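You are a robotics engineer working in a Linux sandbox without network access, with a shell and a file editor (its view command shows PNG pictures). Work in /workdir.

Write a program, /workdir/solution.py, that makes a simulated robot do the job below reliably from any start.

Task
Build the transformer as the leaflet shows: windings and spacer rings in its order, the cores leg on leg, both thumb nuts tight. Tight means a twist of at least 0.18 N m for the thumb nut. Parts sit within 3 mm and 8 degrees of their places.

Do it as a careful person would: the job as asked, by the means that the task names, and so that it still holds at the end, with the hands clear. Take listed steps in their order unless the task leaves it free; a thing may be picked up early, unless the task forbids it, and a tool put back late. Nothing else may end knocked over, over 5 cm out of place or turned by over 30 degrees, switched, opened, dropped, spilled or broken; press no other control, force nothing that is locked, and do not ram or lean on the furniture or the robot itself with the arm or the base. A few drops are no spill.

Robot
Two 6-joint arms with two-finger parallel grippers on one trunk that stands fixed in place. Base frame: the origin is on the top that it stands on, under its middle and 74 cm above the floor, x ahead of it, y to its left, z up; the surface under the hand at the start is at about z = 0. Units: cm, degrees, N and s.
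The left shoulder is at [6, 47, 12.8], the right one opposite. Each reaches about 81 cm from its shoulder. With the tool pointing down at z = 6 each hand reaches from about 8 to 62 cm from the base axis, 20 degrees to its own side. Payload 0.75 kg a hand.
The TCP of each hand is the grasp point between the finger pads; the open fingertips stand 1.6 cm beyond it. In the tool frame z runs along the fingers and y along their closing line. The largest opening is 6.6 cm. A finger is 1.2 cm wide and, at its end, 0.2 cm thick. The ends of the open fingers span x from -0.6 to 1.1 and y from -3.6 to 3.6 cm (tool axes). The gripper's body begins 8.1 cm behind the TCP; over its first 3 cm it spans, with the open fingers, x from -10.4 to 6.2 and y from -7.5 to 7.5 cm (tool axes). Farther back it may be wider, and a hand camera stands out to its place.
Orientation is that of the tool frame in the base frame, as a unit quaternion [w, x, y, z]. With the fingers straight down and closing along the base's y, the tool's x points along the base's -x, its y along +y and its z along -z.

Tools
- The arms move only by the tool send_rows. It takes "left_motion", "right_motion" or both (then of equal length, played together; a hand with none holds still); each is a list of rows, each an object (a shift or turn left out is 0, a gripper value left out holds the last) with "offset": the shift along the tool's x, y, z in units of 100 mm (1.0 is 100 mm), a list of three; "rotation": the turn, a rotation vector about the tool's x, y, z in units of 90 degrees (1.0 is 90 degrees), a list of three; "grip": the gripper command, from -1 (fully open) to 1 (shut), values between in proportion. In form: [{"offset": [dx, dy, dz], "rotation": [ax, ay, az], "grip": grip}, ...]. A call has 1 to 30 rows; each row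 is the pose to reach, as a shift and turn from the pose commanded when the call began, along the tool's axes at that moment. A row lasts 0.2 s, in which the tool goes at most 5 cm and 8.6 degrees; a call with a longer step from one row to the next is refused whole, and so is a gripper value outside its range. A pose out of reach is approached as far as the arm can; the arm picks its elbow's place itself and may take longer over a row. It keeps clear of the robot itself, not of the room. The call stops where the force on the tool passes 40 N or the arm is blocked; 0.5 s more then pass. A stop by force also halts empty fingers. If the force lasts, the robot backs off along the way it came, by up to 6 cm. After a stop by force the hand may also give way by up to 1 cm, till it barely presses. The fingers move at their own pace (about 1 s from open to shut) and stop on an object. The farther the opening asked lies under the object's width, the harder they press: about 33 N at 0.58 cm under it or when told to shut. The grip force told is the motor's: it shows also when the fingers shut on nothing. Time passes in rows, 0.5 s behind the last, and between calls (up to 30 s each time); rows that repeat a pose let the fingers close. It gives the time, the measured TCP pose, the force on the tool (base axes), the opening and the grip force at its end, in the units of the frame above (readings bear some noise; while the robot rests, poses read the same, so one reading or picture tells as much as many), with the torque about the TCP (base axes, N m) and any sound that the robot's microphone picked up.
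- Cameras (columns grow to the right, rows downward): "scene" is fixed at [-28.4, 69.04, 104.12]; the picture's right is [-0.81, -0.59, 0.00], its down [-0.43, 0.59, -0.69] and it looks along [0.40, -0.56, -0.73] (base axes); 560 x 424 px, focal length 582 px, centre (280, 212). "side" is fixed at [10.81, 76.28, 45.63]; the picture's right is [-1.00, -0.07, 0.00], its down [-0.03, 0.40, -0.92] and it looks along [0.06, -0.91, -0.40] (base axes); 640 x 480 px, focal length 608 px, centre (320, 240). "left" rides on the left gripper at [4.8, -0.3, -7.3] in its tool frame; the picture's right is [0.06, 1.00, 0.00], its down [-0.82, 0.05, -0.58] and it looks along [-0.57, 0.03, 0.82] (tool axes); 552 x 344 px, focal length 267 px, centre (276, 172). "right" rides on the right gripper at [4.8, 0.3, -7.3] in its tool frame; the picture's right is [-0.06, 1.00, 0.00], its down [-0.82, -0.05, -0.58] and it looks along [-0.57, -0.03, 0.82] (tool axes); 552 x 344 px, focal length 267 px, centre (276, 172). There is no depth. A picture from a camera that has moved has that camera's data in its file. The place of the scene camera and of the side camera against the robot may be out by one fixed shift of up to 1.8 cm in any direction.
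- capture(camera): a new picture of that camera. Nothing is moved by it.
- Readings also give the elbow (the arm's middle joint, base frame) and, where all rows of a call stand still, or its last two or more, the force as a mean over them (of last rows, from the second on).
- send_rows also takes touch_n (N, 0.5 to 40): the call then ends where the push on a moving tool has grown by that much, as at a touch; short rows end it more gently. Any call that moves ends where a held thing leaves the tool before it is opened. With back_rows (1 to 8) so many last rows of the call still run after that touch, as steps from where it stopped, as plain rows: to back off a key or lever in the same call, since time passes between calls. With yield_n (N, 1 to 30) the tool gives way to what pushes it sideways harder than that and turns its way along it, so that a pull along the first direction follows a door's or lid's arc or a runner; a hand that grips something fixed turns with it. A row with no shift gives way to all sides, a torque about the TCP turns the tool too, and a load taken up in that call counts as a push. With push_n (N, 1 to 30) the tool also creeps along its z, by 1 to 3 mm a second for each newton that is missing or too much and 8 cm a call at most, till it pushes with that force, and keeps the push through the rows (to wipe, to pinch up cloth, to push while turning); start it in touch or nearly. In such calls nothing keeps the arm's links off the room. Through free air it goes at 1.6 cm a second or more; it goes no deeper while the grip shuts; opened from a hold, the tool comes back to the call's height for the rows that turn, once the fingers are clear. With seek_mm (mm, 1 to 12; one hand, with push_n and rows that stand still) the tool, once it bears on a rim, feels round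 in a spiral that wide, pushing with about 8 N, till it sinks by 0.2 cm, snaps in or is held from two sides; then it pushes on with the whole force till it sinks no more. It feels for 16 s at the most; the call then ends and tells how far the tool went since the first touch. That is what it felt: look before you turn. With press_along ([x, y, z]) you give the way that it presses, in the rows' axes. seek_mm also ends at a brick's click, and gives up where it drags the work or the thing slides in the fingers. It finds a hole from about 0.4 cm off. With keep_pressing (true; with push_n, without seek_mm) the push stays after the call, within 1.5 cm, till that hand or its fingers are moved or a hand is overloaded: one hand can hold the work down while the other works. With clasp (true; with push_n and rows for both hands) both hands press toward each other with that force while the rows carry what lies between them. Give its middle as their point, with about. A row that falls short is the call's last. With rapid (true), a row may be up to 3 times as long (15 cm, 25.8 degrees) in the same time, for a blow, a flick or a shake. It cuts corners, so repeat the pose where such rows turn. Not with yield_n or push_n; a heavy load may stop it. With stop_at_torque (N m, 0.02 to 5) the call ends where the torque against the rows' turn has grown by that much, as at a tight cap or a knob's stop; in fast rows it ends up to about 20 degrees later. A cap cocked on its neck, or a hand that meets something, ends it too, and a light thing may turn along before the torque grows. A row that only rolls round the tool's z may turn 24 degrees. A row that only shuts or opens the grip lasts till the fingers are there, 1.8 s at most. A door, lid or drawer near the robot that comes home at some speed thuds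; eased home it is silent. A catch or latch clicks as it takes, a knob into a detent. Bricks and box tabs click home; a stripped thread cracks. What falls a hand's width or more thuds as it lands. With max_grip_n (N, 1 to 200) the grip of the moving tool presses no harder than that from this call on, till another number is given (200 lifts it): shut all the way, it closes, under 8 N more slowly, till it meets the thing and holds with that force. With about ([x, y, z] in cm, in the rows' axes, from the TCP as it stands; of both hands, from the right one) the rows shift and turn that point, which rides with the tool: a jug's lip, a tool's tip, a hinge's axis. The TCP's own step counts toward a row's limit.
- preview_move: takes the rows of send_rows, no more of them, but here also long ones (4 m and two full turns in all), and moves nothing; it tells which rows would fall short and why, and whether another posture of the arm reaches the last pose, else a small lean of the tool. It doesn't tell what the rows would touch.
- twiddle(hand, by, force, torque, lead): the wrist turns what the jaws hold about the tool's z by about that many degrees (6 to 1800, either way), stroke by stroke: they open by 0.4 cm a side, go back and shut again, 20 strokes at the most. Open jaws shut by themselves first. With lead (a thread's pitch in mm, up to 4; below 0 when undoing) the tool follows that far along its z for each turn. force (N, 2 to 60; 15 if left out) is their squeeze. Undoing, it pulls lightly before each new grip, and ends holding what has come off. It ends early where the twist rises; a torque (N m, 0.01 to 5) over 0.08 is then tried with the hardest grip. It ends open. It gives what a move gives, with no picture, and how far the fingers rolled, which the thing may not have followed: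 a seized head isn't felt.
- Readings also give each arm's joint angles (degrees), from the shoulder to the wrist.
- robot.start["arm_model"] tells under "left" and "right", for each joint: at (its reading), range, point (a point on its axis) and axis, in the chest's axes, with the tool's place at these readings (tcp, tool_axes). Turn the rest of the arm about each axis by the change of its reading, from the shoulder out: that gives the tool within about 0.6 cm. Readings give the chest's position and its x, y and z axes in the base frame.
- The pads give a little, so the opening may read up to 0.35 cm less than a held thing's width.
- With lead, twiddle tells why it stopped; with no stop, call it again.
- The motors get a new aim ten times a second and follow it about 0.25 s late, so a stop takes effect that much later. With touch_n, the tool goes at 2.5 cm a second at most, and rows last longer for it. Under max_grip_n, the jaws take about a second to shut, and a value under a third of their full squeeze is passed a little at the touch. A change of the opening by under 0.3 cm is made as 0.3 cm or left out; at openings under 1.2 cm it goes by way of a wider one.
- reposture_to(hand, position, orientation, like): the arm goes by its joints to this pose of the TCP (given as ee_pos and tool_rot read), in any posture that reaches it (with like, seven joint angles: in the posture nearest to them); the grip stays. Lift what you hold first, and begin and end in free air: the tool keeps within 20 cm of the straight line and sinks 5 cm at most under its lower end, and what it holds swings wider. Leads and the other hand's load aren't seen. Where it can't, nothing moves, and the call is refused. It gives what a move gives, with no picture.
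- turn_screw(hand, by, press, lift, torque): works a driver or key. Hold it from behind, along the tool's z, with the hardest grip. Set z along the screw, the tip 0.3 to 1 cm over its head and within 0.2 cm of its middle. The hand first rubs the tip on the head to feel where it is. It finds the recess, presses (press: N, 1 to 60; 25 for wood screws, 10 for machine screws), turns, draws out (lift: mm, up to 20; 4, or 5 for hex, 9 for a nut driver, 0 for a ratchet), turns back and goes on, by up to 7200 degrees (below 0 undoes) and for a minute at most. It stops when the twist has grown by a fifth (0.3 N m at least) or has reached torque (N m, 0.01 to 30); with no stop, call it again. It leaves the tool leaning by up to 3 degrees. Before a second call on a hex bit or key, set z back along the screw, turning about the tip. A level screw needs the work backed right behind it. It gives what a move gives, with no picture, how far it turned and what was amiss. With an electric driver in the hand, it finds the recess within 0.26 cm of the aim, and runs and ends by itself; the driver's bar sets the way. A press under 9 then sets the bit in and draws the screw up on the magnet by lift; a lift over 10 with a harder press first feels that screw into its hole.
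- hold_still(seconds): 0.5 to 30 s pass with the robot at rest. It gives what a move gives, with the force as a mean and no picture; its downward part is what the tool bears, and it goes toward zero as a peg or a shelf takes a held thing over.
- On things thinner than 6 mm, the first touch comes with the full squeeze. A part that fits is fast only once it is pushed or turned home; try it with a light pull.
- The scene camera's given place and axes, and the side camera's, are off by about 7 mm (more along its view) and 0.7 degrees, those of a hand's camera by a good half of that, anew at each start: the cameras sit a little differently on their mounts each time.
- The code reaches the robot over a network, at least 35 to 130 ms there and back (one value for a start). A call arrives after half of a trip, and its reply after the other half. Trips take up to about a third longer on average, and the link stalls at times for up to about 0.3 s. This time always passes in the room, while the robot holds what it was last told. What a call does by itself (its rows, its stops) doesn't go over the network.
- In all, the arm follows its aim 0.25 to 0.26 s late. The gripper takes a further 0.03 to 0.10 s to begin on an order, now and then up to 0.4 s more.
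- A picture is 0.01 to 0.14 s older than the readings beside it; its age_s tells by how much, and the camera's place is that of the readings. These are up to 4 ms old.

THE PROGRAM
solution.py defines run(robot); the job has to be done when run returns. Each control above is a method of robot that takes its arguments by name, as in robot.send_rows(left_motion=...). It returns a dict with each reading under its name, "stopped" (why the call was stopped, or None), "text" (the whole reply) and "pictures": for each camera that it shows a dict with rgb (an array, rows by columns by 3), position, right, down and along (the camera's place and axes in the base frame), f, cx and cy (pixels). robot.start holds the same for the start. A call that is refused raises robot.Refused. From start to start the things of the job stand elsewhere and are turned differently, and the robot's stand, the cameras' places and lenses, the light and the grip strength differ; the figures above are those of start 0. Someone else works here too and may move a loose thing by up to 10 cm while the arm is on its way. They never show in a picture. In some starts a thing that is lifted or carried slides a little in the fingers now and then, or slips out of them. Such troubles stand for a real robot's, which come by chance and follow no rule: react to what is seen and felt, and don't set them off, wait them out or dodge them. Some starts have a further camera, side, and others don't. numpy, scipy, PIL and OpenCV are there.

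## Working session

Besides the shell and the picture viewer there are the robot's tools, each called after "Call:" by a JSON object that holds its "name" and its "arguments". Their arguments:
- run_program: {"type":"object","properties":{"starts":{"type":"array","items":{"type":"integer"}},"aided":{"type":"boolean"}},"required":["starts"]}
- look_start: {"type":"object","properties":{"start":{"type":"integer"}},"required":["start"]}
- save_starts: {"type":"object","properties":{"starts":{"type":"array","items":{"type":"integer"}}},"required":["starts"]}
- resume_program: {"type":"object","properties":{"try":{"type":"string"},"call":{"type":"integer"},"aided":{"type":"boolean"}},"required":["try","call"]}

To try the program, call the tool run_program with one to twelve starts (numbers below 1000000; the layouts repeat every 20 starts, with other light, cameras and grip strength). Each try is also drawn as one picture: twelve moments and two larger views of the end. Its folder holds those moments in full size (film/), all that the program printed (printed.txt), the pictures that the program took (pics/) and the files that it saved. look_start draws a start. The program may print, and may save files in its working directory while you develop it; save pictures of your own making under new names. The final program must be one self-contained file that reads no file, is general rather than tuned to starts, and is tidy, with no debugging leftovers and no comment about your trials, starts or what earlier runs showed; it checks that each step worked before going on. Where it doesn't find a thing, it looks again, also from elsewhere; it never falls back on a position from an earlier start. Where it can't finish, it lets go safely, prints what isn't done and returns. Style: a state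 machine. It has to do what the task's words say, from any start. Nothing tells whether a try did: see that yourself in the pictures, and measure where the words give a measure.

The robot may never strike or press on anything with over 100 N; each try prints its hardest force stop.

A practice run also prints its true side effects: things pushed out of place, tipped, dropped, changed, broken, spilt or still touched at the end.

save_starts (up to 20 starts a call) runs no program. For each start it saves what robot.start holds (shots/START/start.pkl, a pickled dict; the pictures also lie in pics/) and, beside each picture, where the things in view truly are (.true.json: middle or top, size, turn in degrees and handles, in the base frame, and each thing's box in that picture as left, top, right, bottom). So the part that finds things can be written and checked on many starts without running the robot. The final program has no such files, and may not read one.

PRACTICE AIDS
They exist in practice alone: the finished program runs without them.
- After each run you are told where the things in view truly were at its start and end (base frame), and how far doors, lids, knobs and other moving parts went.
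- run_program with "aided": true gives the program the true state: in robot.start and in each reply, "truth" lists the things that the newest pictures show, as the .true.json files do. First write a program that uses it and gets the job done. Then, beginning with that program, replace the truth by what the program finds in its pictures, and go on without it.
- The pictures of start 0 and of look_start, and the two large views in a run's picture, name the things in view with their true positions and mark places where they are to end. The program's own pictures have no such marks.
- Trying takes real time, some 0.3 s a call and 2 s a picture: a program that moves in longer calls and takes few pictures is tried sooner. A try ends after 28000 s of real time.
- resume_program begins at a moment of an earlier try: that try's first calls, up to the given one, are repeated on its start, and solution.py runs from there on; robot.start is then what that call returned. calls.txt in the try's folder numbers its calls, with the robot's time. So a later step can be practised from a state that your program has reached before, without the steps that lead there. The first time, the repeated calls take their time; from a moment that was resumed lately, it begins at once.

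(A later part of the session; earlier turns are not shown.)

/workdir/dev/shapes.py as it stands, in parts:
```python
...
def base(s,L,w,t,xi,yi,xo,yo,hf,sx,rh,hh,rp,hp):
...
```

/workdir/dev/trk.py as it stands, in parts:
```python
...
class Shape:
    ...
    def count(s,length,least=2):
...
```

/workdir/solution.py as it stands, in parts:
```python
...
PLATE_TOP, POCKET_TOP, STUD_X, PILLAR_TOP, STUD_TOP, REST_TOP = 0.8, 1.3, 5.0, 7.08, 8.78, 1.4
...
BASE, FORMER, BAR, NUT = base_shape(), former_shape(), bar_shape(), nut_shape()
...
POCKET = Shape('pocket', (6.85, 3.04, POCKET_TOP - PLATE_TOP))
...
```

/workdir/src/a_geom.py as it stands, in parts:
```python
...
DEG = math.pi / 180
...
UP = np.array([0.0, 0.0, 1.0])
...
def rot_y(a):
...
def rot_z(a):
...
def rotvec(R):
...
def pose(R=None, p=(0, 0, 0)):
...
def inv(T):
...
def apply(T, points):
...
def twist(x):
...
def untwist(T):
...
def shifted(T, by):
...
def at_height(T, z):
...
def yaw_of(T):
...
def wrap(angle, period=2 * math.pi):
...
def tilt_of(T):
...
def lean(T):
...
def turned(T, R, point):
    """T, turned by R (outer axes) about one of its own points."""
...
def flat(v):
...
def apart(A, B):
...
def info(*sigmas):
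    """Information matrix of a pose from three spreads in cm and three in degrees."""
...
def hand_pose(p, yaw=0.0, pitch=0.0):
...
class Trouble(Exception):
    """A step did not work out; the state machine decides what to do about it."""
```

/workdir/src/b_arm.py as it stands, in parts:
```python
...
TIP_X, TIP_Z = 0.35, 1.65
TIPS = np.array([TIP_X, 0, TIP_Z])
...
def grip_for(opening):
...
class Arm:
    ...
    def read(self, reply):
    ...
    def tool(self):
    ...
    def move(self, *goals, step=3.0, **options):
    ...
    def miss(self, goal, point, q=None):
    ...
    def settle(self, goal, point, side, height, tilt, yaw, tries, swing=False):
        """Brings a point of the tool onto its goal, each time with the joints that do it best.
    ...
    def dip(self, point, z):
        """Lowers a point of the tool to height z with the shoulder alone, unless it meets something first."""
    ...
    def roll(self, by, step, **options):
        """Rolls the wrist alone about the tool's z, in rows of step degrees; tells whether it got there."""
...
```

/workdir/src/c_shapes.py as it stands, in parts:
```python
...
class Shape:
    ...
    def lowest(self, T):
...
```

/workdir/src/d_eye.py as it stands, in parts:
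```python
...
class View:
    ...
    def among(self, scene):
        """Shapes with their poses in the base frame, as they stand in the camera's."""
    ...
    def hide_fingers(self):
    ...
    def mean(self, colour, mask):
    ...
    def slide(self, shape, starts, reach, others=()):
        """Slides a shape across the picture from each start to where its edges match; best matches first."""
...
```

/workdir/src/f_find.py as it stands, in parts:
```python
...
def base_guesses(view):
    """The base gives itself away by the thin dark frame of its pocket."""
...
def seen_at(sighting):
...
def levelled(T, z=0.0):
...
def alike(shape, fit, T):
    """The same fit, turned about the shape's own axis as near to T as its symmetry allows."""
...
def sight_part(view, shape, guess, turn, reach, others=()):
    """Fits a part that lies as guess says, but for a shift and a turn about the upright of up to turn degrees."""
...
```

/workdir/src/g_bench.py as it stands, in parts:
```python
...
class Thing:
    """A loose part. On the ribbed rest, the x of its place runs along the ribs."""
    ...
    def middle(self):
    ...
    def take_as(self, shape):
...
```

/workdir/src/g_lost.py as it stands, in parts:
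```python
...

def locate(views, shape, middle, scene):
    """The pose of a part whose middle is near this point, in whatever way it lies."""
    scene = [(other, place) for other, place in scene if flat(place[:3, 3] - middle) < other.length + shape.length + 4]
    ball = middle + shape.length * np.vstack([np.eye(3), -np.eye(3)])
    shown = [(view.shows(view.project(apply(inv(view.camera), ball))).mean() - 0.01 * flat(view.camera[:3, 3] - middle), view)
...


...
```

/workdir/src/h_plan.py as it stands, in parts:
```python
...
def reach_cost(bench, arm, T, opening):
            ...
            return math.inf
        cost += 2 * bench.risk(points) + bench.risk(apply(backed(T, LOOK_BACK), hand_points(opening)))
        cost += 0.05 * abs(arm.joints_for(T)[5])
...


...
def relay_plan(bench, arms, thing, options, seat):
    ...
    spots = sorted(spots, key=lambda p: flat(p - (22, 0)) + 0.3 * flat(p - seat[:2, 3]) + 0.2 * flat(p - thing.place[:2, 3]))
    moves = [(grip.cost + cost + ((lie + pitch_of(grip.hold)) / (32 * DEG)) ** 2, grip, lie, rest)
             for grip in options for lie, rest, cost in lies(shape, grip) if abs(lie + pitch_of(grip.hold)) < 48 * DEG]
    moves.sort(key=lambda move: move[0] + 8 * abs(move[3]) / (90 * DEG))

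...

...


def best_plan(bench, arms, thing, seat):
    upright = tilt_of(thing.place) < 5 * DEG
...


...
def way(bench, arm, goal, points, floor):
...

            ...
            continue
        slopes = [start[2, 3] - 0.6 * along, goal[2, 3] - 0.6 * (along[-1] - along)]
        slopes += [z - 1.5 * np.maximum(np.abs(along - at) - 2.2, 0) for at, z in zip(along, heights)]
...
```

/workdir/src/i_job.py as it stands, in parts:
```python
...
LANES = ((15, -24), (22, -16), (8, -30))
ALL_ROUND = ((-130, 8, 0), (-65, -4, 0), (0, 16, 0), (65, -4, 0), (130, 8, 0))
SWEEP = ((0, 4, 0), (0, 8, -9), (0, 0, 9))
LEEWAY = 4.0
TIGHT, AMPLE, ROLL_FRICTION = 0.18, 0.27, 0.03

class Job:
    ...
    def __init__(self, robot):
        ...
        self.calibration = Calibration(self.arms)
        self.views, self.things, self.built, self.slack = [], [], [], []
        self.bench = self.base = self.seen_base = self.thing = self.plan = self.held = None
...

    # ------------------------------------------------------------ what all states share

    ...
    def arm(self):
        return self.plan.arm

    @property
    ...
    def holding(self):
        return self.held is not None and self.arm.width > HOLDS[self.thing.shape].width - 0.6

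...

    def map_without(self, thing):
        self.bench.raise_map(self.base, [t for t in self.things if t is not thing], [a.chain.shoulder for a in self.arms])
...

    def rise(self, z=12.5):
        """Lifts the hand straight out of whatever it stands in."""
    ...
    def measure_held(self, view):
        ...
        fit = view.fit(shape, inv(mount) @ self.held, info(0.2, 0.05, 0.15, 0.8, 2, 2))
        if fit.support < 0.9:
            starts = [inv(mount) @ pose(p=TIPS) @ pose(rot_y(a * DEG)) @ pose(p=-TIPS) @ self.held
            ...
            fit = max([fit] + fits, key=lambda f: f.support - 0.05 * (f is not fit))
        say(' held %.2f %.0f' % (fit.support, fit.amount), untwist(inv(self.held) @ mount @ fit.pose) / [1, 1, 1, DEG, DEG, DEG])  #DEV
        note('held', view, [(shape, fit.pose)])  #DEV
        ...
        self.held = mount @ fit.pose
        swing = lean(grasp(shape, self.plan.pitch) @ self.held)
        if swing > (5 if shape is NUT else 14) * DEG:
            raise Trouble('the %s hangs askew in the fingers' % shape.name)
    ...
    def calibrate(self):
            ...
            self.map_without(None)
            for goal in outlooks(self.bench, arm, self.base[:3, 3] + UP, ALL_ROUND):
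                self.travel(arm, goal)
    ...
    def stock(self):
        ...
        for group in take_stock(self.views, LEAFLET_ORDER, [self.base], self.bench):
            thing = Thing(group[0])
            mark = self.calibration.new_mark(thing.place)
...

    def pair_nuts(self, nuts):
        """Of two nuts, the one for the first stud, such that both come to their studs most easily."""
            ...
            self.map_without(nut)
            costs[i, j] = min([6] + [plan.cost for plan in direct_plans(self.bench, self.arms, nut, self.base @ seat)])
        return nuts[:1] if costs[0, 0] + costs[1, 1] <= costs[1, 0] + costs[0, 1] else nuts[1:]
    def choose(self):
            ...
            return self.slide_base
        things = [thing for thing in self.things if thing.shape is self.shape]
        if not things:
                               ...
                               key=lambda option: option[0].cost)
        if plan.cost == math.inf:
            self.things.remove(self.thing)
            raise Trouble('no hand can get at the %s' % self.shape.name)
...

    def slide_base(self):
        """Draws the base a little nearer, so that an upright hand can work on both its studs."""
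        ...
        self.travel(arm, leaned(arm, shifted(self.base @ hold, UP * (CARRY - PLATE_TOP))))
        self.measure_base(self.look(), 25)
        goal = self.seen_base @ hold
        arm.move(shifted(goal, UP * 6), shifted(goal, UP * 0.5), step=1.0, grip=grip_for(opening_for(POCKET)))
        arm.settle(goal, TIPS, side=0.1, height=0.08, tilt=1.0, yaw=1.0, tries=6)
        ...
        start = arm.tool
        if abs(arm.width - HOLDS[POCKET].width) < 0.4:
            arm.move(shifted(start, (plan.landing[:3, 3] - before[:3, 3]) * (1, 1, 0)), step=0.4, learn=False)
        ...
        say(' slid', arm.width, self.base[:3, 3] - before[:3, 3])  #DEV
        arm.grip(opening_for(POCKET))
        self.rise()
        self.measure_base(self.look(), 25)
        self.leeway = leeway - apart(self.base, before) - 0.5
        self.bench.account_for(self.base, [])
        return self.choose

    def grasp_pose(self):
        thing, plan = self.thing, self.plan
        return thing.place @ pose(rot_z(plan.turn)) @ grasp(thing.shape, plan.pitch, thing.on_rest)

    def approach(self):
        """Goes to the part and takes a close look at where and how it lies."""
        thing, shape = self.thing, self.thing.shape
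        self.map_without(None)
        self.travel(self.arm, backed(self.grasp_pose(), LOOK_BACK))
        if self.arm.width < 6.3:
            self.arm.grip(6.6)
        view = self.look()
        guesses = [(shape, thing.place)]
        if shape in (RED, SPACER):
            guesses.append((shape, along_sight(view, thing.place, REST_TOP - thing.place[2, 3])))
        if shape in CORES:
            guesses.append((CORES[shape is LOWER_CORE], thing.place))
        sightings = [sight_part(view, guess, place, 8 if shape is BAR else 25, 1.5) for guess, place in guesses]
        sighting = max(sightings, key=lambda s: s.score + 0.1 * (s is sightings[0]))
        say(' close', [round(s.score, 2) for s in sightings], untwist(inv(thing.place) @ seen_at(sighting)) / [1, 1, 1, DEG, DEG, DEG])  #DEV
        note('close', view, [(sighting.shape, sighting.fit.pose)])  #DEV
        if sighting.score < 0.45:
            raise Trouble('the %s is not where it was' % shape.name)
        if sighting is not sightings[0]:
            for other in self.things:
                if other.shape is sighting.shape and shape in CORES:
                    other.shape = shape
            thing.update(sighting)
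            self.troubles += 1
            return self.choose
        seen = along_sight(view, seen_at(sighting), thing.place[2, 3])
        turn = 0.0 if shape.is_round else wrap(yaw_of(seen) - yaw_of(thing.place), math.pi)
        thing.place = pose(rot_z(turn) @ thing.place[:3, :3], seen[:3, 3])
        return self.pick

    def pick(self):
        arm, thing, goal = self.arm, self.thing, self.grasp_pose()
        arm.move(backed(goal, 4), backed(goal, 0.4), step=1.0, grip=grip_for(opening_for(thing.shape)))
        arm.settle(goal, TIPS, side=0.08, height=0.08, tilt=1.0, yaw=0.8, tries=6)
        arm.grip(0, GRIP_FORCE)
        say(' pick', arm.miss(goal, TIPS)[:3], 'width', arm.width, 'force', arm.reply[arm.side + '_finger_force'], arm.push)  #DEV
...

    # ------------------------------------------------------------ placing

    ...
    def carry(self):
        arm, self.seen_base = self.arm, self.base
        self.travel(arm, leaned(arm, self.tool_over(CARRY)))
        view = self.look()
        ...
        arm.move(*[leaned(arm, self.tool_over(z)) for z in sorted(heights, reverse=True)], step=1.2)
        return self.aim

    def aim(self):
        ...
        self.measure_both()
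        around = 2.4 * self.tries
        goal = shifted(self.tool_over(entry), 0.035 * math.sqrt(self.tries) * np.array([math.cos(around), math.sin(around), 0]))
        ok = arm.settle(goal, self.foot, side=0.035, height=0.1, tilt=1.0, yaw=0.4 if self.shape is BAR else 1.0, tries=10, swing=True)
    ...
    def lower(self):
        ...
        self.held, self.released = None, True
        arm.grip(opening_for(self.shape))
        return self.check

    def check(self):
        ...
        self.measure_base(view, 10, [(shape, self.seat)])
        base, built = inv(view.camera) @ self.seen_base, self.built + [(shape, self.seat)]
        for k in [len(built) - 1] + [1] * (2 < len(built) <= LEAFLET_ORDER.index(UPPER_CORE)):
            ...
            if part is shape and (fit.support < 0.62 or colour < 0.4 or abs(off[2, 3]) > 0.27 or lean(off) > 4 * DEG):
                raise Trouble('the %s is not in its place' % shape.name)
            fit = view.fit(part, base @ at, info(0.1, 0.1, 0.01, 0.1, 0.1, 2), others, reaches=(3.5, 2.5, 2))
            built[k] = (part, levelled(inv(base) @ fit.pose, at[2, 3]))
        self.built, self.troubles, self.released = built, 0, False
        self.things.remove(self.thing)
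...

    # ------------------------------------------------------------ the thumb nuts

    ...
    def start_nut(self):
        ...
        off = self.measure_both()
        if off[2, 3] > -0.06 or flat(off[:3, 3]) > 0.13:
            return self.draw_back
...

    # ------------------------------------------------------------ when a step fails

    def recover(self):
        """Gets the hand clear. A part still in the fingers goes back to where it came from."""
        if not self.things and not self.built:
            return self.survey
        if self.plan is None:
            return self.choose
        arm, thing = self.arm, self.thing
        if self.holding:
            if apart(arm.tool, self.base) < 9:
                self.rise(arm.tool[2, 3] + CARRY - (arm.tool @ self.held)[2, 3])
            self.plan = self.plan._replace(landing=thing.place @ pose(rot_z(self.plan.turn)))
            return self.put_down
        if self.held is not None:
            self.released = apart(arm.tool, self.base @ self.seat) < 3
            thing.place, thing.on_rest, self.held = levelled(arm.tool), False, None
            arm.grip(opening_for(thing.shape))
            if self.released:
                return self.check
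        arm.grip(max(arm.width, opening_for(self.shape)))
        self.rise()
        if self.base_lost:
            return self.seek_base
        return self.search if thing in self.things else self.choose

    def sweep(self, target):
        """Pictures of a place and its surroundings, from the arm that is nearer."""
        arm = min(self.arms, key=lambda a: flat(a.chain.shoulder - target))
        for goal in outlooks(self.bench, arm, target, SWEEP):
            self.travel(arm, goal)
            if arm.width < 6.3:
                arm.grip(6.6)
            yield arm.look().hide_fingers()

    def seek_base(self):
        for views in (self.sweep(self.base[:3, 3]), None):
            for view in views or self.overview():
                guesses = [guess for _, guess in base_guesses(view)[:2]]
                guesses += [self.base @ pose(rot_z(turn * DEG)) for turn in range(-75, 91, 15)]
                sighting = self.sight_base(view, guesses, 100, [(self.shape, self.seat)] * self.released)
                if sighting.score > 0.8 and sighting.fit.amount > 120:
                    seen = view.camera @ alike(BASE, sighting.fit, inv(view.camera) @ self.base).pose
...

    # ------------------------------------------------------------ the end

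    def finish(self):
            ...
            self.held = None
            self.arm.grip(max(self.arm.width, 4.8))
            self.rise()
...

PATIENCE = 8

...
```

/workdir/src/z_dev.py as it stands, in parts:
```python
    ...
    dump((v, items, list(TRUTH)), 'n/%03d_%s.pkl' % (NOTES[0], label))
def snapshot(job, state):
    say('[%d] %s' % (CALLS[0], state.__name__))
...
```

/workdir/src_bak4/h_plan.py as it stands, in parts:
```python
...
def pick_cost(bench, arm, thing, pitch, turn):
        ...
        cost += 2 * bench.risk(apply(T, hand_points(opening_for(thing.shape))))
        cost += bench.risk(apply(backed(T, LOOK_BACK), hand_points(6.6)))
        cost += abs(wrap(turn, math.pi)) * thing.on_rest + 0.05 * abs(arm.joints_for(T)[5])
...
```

```bash
cd /workdir && export OMP_NUM_THREADS=1 && python3 - <<'E'
def sub(f,a,b):
    s=open(f).read();assert s.count(a)==1,(f,a,s.count(a));open(f,'w').write(s.replace(a,b))
def between(f,a,b,new):
    s=open(f).read();i=s.index(a);j=s.index(b,i);open(f,'w').write(s[:i]+new+s[j:])
f='src/h_plan.py'
sub(f,'''    moves = [(grip.cost + cost + ((lie + pitch_of(grip.hold)) / (32 * DEG)) ** 2, grip, lie, rest)
             for grip in options for lie, rest, cost in lies(shape, grip) if abs(lie + pitch_of(grip.hold)) < 48 * DEG]
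''','''    moves = [(grip.cost + cost + (pitch / 32) ** 2, grip, lie, rest) for grip in options for lie, rest, cost in lies(shape, grip)
             for pitch in [wrap(lie + pitch_of(grip.hold)) / DEG] if -41 < pitch * BODY_SIDE < 48]
''')
sub(f,"bench.risk(apply(backed(T, LOOK_BACK), hand_points(opening)))","bench.risk(apply(backed(T, LOOK_BACK), hand_points(6.6)))")
sub(f,"slopes = [start[2, 3] - 0.6 * along, goal[2, 3] - 0.6 * (along[-1] - along)]","slopes = [start[2, 3] - along, goal[2, 3] - (along[-1] - along)]")
f='src/i_job.py'
between(f,"ALL_ROUND =","LEEWAY =","""ALL_ROUND = ((-130, 8, 0, 0), (-65, -4, 0, 0), (0, 16, 0, 0), (65, -4, 0, 0), (130, 8, 0, 0))
SWEEP = ((0, 4, 0, 0), (0, 8, -4, -9), (0, 0, 4, 9))
CLOSE_UP = ((0, 8, 0, 0), (-40, -4, 8, 0), (40, -4, -8, 0))
""")
between(f,"        self.views, self.things, self.built, self.slack","    # ------------------------------------------------------------ what all","""        self.views, self.things, self.built, self.decoys, self.slack = [], [], [], [], []
        self.bench = self.base = self.seen_base = self.thing = self.plan = self.held = None
        self.base_lost = self.released = self.snug = False
        self.overviews = self.troubles = self.tries = 0
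        self.leeway, self.rolled, self.twists = LEEWAY, 0.0, []

""")
sub(f,"return self.plan.arm\n","return self.plan.grip.arm\n")
sub(f,"self.arm.width > HOLDS[self.thing.shape].width - 0.6","self.arm.width > self.plan.grip.width - 0.6")
between(f,"    def map_without","    def rise(",'''    def scene(self, without):
        """All known shapes with their poses, but for one thing."""
        return ([(BASE, self.base)] + [(shape, self.base @ at) for shape, at in self.built]
                + [(thing.shape, thing.place) for thing in self.things if thing is not without])

    def map_without(self, thing):
        self.bench.raise_map(self.base, self.scene(thing), [arm.chain.shoulder for arm in self.arms])

    def travel(self, arm, goal):
        """Takes a hand to goal by a clear way, after the other one has made room. A part is carried low and slowly."""
        for other in self.arms:
            if other is not arm and apart(other.tool, parking(other)) > 3:
                other.move(*way(self.bench, other, parking(other), hand_points(6.6), HIGH)[::2], parking(other), step=4)
        points = hand_points(round(arm.width))
        if self.held is None:
            path = way(self.bench, arm, goal, points, HIGH)
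            arm.move(path[0], *path[:-1:2], path[-1], path[-1], goal, step=4)
        else:
            path = way(self.bench, arm, goal, np.vstack([points, apply(self.held, body_points(self.thing.shape))]), LOW)
            arm.move(path[0], *path, path[-1], goal, step=2.4)

''')
between(f,"        if fit.support < 0.9:","        say(' held",'''        if fit.support < 0.8:
            swings = (-8, 8, -16, 16, -25, 25, 0)
            starts = [inv(mount) @ pose(p=TIPS) @ pose(rot_y(a * DEG)) @ pose(p=-TIPS) @ self.held for a in swings]
            fits = [view.fit(shape, T, info(0.3, 0.1, 0.3, 2, 5, 3)) for T in view.slide(shape, starts, 16)[:5]]
            fit = max([fit] + fits, key=lambda f: f.support - 0.04 * (f is not fit) - 0.25 * lean(inv(fit.pose) @ f.pose))
''')
sub(f,"swing = lean(grasp(shape, self.plan.pitch) @ self.held)\n        if swing > (5 if shape is NUT else 14) * DEG:","swing = lean(self.plan.grip.hold @ self.held)\n        if swing > (5 if shape is NUT else 14) * DEG and self.plan.direct:")
sub(f,"ALL_ROUND):","ALL_ROUND, 28):")
sub(f,"thing = Thing(group[0])","thing = standing(group[0])")
between(f,"    def best_plan","    def pair_nuts",'''    def plan_for(self, thing):
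        self.map_without(thing)
        return best_plan(self.bench, self.arms, thing, self.base @ self.seat)

''')
sub(f,"min([6] + [plan.cost for plan in direct_plans(self.bench, self.arms, nut, self.base @ seat)])","min(6, onward_cost(self.bench, self.arms, nut, self.base @ seat))")
between(f,"        things = [thing for thing in self.things if thing.shape is self.shape]","    def slide_base",'''        for thing in self.things:
            thing.take_as(self.shape)
        things = [thing for thing in self.things if thing.shape is self.shape]
        if not things:
            self.thing = None
            return self.search_all
        least = min(quarters(thing.shape, thing.place) for thing in things)
        things = [thing for thing in things if quarters(thing.shape, thing.place) == least]
        if self.shape is NUT and len(things) == 2 and not self.troubles:
            things = self.pair_nuts(things)
        plan, self.thing = min([(self.plan_for(thing), thing) for thing in things], key=lambda option: option[0].cost)
        if plan is NO_PLAN:
            raise Trouble('no hand can get at the %s' % self.shape.name)
        self.plan, self.released, self.tries = plan, False, 0
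        say('PLAN', self.shape.name, self.arm.side, 'cost %.1f pitch %.0f tilt %.0f' % (plan.cost, pitch_of(plan.grip.hold) / DEG, tilt_of(self.thing.place) / DEG), plan.direct, plan.grip.opening, self.thing.middle, plan.landing[:3, 3], '%.0f' % (tilt_of(plan.landing) / DEG))  #DEV
        return self.approach

''')
between(f,"        if plan.cost == math.inf:\n            return self.choose","        self.measure_base(self.look(), 25)\n        goal",'''        if plan is NO_PLAN:
            return self.choose
        self.plan, arm, before, hold = plan, plan.grip.arm, self.base, plan.grip.turn @ plan.grip.hold
        self.travel(arm, leaned(arm, shifted(self.base @ hold, UP * HIGH)))
''')
sub(f,"step=1.0, grip=grip_for(opening_for(POCKET)))","step=1.0, grip=grip_for(plan.grip.opening))")
sub(f,"abs(arm.width - HOLDS[POCKET].width)","abs(arm.width - plan.grip.width)")
sub(f,"arm.grip(opening_for(POCKET))","arm.grip(plan.grip.opening)")
between(f,"    def grasp_pose","    # ------------------------------------------------------------ placing",'''    def grasp_pose(self):
        return self.thing.place @ self.plan.grip.turn @ self.plan.grip.hold

    def approach(self):
        """Goes to the part and takes a close look at where and how it lies."""
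        thing, shape = self.thing, self.thing.shape
        self.map_without(None)
        self.travel(self.arm, backed(self.grasp_pose(), LOOK_BACK))
        if self.arm.width < 6.3:
            self.arm.grip(6.6)
        view = self.look()
        sighting = sight_part(view, shape, thing.place, 8 if shape is BAR else 25, 1.5, view.among(around(thing.middle, shape, self.scene(thing))))
        seen = seen_at(sighting)
        say(' close %.2f %.2f' % (sighting.score, sighting.fit.support), untwist(inv(thing.place) @ seen) / [1, 1, 1, DEG, DEG, DEG])  #DEV
        note('close', view, [(sighting.shape, sighting.fit.pose)])  #DEV
        if thing.inspected and (sighting.fit.support < 0.55 or sighting.score < 0.25):
            raise Trouble('the %s is not where it was' % shape.name)
        if not thing.inspected and (sighting.fit.support < 0.78 or sighting.score < 0.35):
            return self.inspect
        turn = 0.0 if shape.is_round and lean(thing.place) < 0.1 else rotvec(seen[:3, :3] @ thing.place[:3, :3].T)[2]
        shift = along_sight(view, apply(seen, shape.middle), thing.middle[2]) - thing.middle
        thing.place = shifted(turned(thing.place, rot_z(turn), shape.middle), shift)
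        return self.pick

    def pick(self):
        """Closes the fingers on the part and lifts it a little. For a thin part their tips first feel for the bench."""
        arm, thing, grip, goal = self.arm, self.thing, self.plan.grip, self.grasp_pose()
        arm.move(backed(goal, 4), backed(goal, 0.4), step=1.0, grip=grip_for(grip.opening))
        arm.settle(goal, TIPS, side=0.08, height=0.08, tilt=1.0, yaw=0.8, tries=6)
        if thing.middle[2] < 0.3:
            arm.dip(TIPS, -0.15)
        arm.grip(0, GRIP_FORCE)
        say(' pick', arm.miss(goal, TIPS)[:3], 'width', arm.width, 'force', arm.reply[arm.side + '_finger_force'], arm.push)  #DEV
        if not -0.5 < arm.width - grip.width < 0.15:
            raise Trouble('the fingers missed the %s' % thing.shape.name)
        self.held = inv(arm.tool) @ thing.place @ grip.turn
        self.held[1, 3] -= apply(self.held, thing.shape.middle)[1]
        self.map_without(thing)
        arm.move(leaned(arm, shifted(arm.tool, UP * LOW)), step=1.0)
        self.measure_held(self.look())
        return self.carry if self.plan.direct else self.put_down

    def put_down(self):
        """Sets the part down where the plan says, to be taken anew."""
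        arm, shape, plan = self.arm, self.thing.shape, self.plan
        goal = plan.landing @ inv(self.held)
        if reach_cost(self.bench, arm, shifted(goal, UP * 0.4), plan.grip.opening) == math.inf:
            goal = plan.landing @ plan.grip.hold
        goal = shifted(goal, UP * max(shape.lowest(plan.landing) + 0.08 - shape.lowest(goal @ self.held), 0.1 - tip_height(goal)))
        self.travel(arm, leaned(arm, shifted(goal, UP * 2)))
        arm.move(shifted(goal, UP * 0.3), step=0.5)
        arm.dip(TIPS, apply(goal, TIPS)[2])
        place = arm.tool @ self.held
        say(' put', place[:3, 3], '%.0f %.2f' % (tilt_of(place) / DEG, shape.lowest(place)), arm.push)  #DEV
        self.update(Thing(shape, shifted(place, -UP * shape.lowest(place))))
        self.held = None
        arm.grip(plan.grip.opening)
        arm.move(leaned(arm, backed(arm.tool, LOOK_BACK)), step=1.5)
        return self.choose if tilt_of(place) < 6 * DEG else self.inspect

    def update(self, thing):
        """Books what is now known of the part that is being worked on."""
        self.things = [other for other in self.things if other is not self.thing] + [thing]
        self.thing = thing

''')
between(f,"        self.travel(arm, leaned(arm, self.tool_over(CARRY)))","        return self.aim",'''        hover = HOLDS[self.shape].entry + 1.8
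        self.travel(arm, leaned(arm, self.tool_over(hover)))
        view = self.look()
        self.measure_held(view)
        self.measure_base(view, 18)
        arm.move(leaned(arm, self.tool_over(hover)), step=1.2)
''')
sub(f,"arm.grip(opening_for(self.shape))\n        return self.check","arm.grip(min(6.6, self.plan.grip.width + 2.2))\n        return self.check")
between(f,"        self.rise()\n        over =","        base, built =",'''        self.rise()
        self.map_without(self.thing)
        over = self.base @ pose(rot_z(yaw_of(inv(self.base) @ self.plan.landing)), self.seat[:3, 3])
        self.travel(arm, leaned(arm, at_height(over @ hand_pose((1, 0, 0)), max(12.6, self.seat[2, 3] + 6))))
        view = self.look()
        self.measure_base(view, 20, [(shape, self.seat)])
''')
sub(f,'''                raise Trouble('the %s is not in its place' % shape.name)
''','''                raise Trouble('the %s is not in its place' % shape.name)
''')
between(f,"        self.built, self.troubles, self.released = built","    # ------------------------------------------------------------ the thumb nuts",'''        return self.tick_off(built)

    def tick_off(self, built):
        if self.shape is NUT and max(self.twists) < TIGHT:
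            self.slack.append(max(self.twists))
        self.things.remove(self.thing)
        self.built, self.troubles, self.released, self.thing, self.twists = built, 0, False, None, []
        return self.choose

''')
between(f,"        if off[2, 3] > -0.06 or flat","    # ------------------------------------------------------------ when a step fails",'''        if off[2, 3] > -0.02 or flat(off[:3, 3]) > 0.18:
            return self.draw_back
        self.thing.place = pose(self.seen_base[:3, :3], apply(self.arm.tool, self.foot))
        self.held, self.released, self.snug, self.tries, self.rolled = None, True, False, 0, 0.0
        return self.regrip

    def reach_nut(self):
        """Brings an upright hand over a nut that sits on its stud but is not yet tight."""
        self.map_without(None)
        width = HOLDS[NUT].width
        options = [Grip(0, arm, np.eye(4), grasp(NUT, 0), width, width + 1.4) for arm in self.arms]
        plan = direct_plan(self.bench, NUT, options, self.base @ self.seat)
        if plan is NO_PLAN:
            raise Trouble('no hand can get at the thumb nut')
        self.plan, self.released, self.snug, self.tries, self.rolled = plan, True, False, 0, FREE_RUN
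        self.travel(self.arm, leaned(self.arm, at_height(plan.landing, STUD_TOP + 2) @ plan.grip.hold))
        return self.regrip

    def regrip(self):
        """Lets go, rolls back, looks at the nut and sets the wrist's axis on it."""
        arm, nut = self.arm, self.thing
        arm.grip(HOLDS[NUT].width + 1.4)
        arm.roll(max(self.free_roll(-1), -70 * DEG) if self.snug else self.free_roll(-1), 22)
        view = self.look()
        fit = view.fit(NUT, view.slide(NUT, [inv(view.camera) @ nut.place], 18)[0], info(0.2, 0.2, 0.2, 1, 1, 2))
        seen = view.camera @ fit.pose
        say(' nut %.2f' % fit.support, seen[:3, 3] - (self.base @ self.seat)[:3, 3], apply(inv(nut.place), seen[:3, 3]), apply(inv(seen) @ arm.tool, (0, 0, TIP_Z))[2].round(2), '%.1f' % (lean(inv(nut.place) @ arm.tool) / DEG))  #DEV
        note('nut', view, [(NUT, fit.pose)])  #DEV
        if fit.support < 0.7 or np.linalg.norm(seen[:3, 3] - nut.place[:3, 3]) > 0.9:
            raise Trouble('the thumb nut is not on its stud')
        nut.place, self.tries = pose(nut.place[:3, :3], seen[:3, 3]), self.tries + 1
        if self.tries > 45 or self.rolled > 4 * FREE_RUN:
            raise Trouble('the thumb nut does not run down its stud')
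        goal = nut.place @ pose(rot_z(yaw_of(inv(nut.place) @ arm.tool))) @ grasp(NUT, 0)
        if arm.tool[2, 3] > goal[2, 3] + 0.8:
            arm.move(shifted(goal, UP * 1.2), shifted(goal, UP * 0.2), step=0.5)
        arm.settle(goal, (0, 0, TIP_Z), side=0.06, height=0.12, tilt=1.0, yaw=5, tries=6)
        return self.tighten if self.snug else self.turn

    def turn(self):
        """One stroke, slow near the end of the thread, and stopped where the nut comes home."""
        arm = self.arm
        arm.grip(0, GRIP_FORCE)
        if abs(arm.width - HOLDS[NUT].width) > 0.3:
            raise Trouble('the fingers missed the thumb nut')
        before, by = arm.q[5], self.free_roll(1)
        self.snug = not arm.roll(by, 20 if self.rolled + by < FREE_RUN else 7, stop_at_torque=0.13) or arm.twist > 0.12
        self.rolled += abs(arm.q[5] - before)
        say(' turned %.0f' % (abs(arm.q[5] - before) / DEG), self.snug, '%.2f' % arm.twist, arm.width)  #DEV
        return self.regrip

    def tighten(self):
        """Creeps on with the hardest grip till the twist is ample or the fingers begin to slip."""
        arm, twists = self.arm, []
        arm.grip(0, HARDEST)
        while len(twists) < 3 or (min(twists[-2:]) < AMPLE and sum(t > TIGHT for t in twists) < 8
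                                  and len(twists) < (24 if max(twists[-3:]) > 0.1 else 8)):
            arm.roll((1.5 if twists and twists[-1] > 0.1 else 3) * DEG, 2)
            twists.append(arm.twist)
        reached = float(np.mean(sorted(twists)[-2:])) - ROLL_FRICTION
        say(' tight %.2f' % reached, np.array(twists), arm.reply[arm.side + '_finger_force'], arm.width)  #DEV
        self.snug = reached > 0.11
        self.twists += [reached] * self.snug
        if not self.snug or reached < TIGHT + 0.04 and len(self.twists) < 4:
            return self.regrip
        arm.grip(HOLDS[NUT].width + 2.2)
        return self.check

''')
between(f,"    def recover(self)","    # ------------------------------------------------------------ the end",'''    def recover(self):
        """Gets the hand clear. A part still in the fingers is put down on the bench."""
        if not self.things and not self.built:
            return self.survey
        if self.holding:
            self.map_without(self.thing)
            grip = self.plan.grip._replace(cost=0, hold=inv(self.held))
            back = Plan(1e6, grip, self.thing.place @ grip.turn, False)
            self.plan = cheapest([back, relay_plan(self.bench, self.arms, self.thing, [grip], self.base @ self.seat)])
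            return self.put_down
        if self.held is not None:
            self.thing.place, self.held = levelled(self.arm.tool @ self.held), None
        elif self.released:
            self.thing.place = self.base @ self.seat
        if self.plan is not None:
            self.arm.grip(max(self.arm.width, self.plan.grip.opening))
            self.rise()
        if self.base_lost:
            return self.seek_base
        if self.thing is None:
            return self.choose
        return self.inspect if self.released else self.search

    def sweep(self, target, manners, height):
        """Pictures of a place, from the arm that is nearer."""
        self.map_without(None)
        arm = min(self.arms, key=lambda a: flat(a.chain.shoulder - target))
        for goal in outlooks(self.bench, arm, target, manners, height):
            self.travel(arm, goal)
            if arm.width < 6.3:
                arm.grip(6.6)
            yield arm.look().hide_fingers()

    def seek_base(self):
        for views in (self.sweep(self.base[:3, 3], SWEEP, 28), None):
            for view in views or self.overview():
                guesses = [guess for _, guess in base_guesses(view)[:2]]
                guesses += [self.base @ pose(rot_z(turn * DEG)) for turn in range(-75, 91, 15)]
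                sighting = self.sight_base(view, guesses, 100, [(self.shape, self.seat)] * self.released)
                if sighting.score > 0.76 and sighting.fit.amount > 120:
                    seen = view.camera @ alike(BASE, sighting.fit, inv(view.camera) @ self.base).pose
                    self.base, self.base_lost = levelled(seen), False
                    self.bench.account_for(self.base, [])
                    if self.released:
                        self.thing.place = self.base @ self.seat
                    return self.inspect if self.released else self.choose
        raise Trouble('the base is not to be found')

    def take_up(self, views, near):
        """Books the next part where these pictures show it; tells whether they do."""
        scene, best = self.scene(self.thing), Location(0.25, None, None)
        self.map_without(self.thing)
        spots = sorted(heaps(views, self.shape, self.bench, scene), key=lambda heap: -heap[0] / (20 + flat(heap[1] - near)))
        for _, spot in [heap for heap in spots if all(flat(heap[1] - decoy) > 2.5 for decoy in self.decoys)][:6]:
            found = locate(views, self.shape, spot, scene)
            say(' heap %.2f' % _, spot, '%.2f' % found.score)  #DEV
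            best = max(best, found, key=lambda location: location.score)
            if best.score > 0.6:
                break
        note_all('search', views, self.shape, best.place, scene)  #DEV
        if best.place is not None:
            self.update(Thing(self.shape, best.place))
        return best.place is not None

    def search(self):
        """Looks for the part around where it was last."""
        near = self.thing.middle * (1, 1, 0)
        return self.inspect if self.take_up(list(self.sweep(near, SWEEP, 28)), near) else self.search_all

    def search_all(self):
        if not self.take_up(self.overview(), self.base[:3, 3] if self.thing is None else self.thing.middle):
            self.troubles, self.decoys = self.troubles + 2, []
            raise Trouble('the %s is not to be found' % self.shape.name)
        return self.inspect

    def inspect(self):
        """Looks at the part from three sides to see how it lies; it may even be in its seat."""
        shape, middle, self.released = self.shape, self.thing.middle, False
        views = list(self.sweep(middle, CLOSE_UP, 19))
        if flat(middle - self.base[:3, 3]) < 11:
            sightings = [s for view in views for s in [self.sight_base(view, [self.base], 15)] if s.score > 0.66]
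            self.base = self.base @ twist(np.mean([untwist(inv(self.base) @ levelled(seen_at(s))) for s in sightings] or [np.zeros(6)], 0))
        found = locate(views, shape, middle, self.scene(self.thing))
        note_all('inspect', views, shape, found.place, self.scene(self.thing))  #DEV
        if found.score < 0.36:
            self.decoys.append(middle)
            raise Trouble('the %s is not where it was' % shape.name)
        on_rest = self.bench.rest[cells(middle)] and not self.bench.over_base[cells(middle)]
        self.update(Thing(shape, found.place, found.sighting.view if on_rest else None))
        self.thing.inspected, self.decoys = True, []
        off = inv(self.base @ self.seat) @ self.thing.place
        say(' lies %.2f' % found.score, self.thing.middle, 'tilt %.0f low %.2f' % (tilt_of(found.place) / DEG, shape.lowest(found.place)), self.thing.on_rest)  #DEV
        if flat(off[:3, 3]) < 0.35 and same_way(shape, off, np.eye(4), 6 * DEG):
            if shape is NUT and not self.twists and off[2, 3] < 1:
                return self.reach_nut
            if abs(off[2, 3]) < 0.28:
                return self.tick_off(self.built + [(shape, self.seat)])
        return self.choose

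''')
sub(f,"TIGHT, AMPLE, ROLL_FRICTION = 0.18, 0.27, 0.03","TIGHT, AMPLE, ROLL_FRICTION = 0.18, 0.28, 0.04\nFREE_RUN = 4.6 * 360 * DEG")
sub(f,"PATIENCE = 8","PATIENCE = 12")
sub(f,"self.arm.grip(max(self.arm.width, 4.8))","self.arm.grip(max(self.arm.width, self.plan.grip.opening))")
sub('src/g_lost.py','''    scene = [(other, place) for other, place in scene if flat(place[:3, 3] - middle) < other.length + shape.length + 4]
''','''    scene = around(middle, shape, scene)
''')
sub('src/g_lost.py','''def locate(''','''def around(middle, shape, scene):
    """What of a scene is near enough to hide some of a part."""
    return [(other, place) for other, place in scene if flat(place[:3, 3] - middle) < other.length + shape.length + 4]


def locate(''')
sub(f,"        around = 2.4 * self.tries\n","        angle = 2.4 * self.tries\n")
sub(f,"[math.cos(around), math.sin(around), 0]","[math.cos(angle), math.sin(angle), 0]")
sub('src/z_dev.py','def snapshot(','''def note_all(label, views, shape, place, scene):
    NOTES[0] += 1; os.makedirs('n', exist_ok=True); V = [copy.copy(v) for v in views]
    for v in V: v.image = None
    dump((V, shape, place, scene, list(TRUTH)), 'n/%03d_%s.all' % (NOTES[0], label))
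def snapshot(''')
E
python3 - <<'E'
exec(open('/workdir/dev/lib.py').read())
for p in (-40,40): T=hand_pose((0,0,0),0,p*DEG);print(p,apply(T,[(-10.4,0,-8.1),(6.2,0,-8.1)])[:,2]-tip_height(T))
E
grep -n 'opening_for\|CARRY\|\.pitch\|plan\.turn\|self\.gap\|direct_plans' src/*.py
```

```text
-40 [14.7   4.03]
40 [ 0.88 11.55]
```

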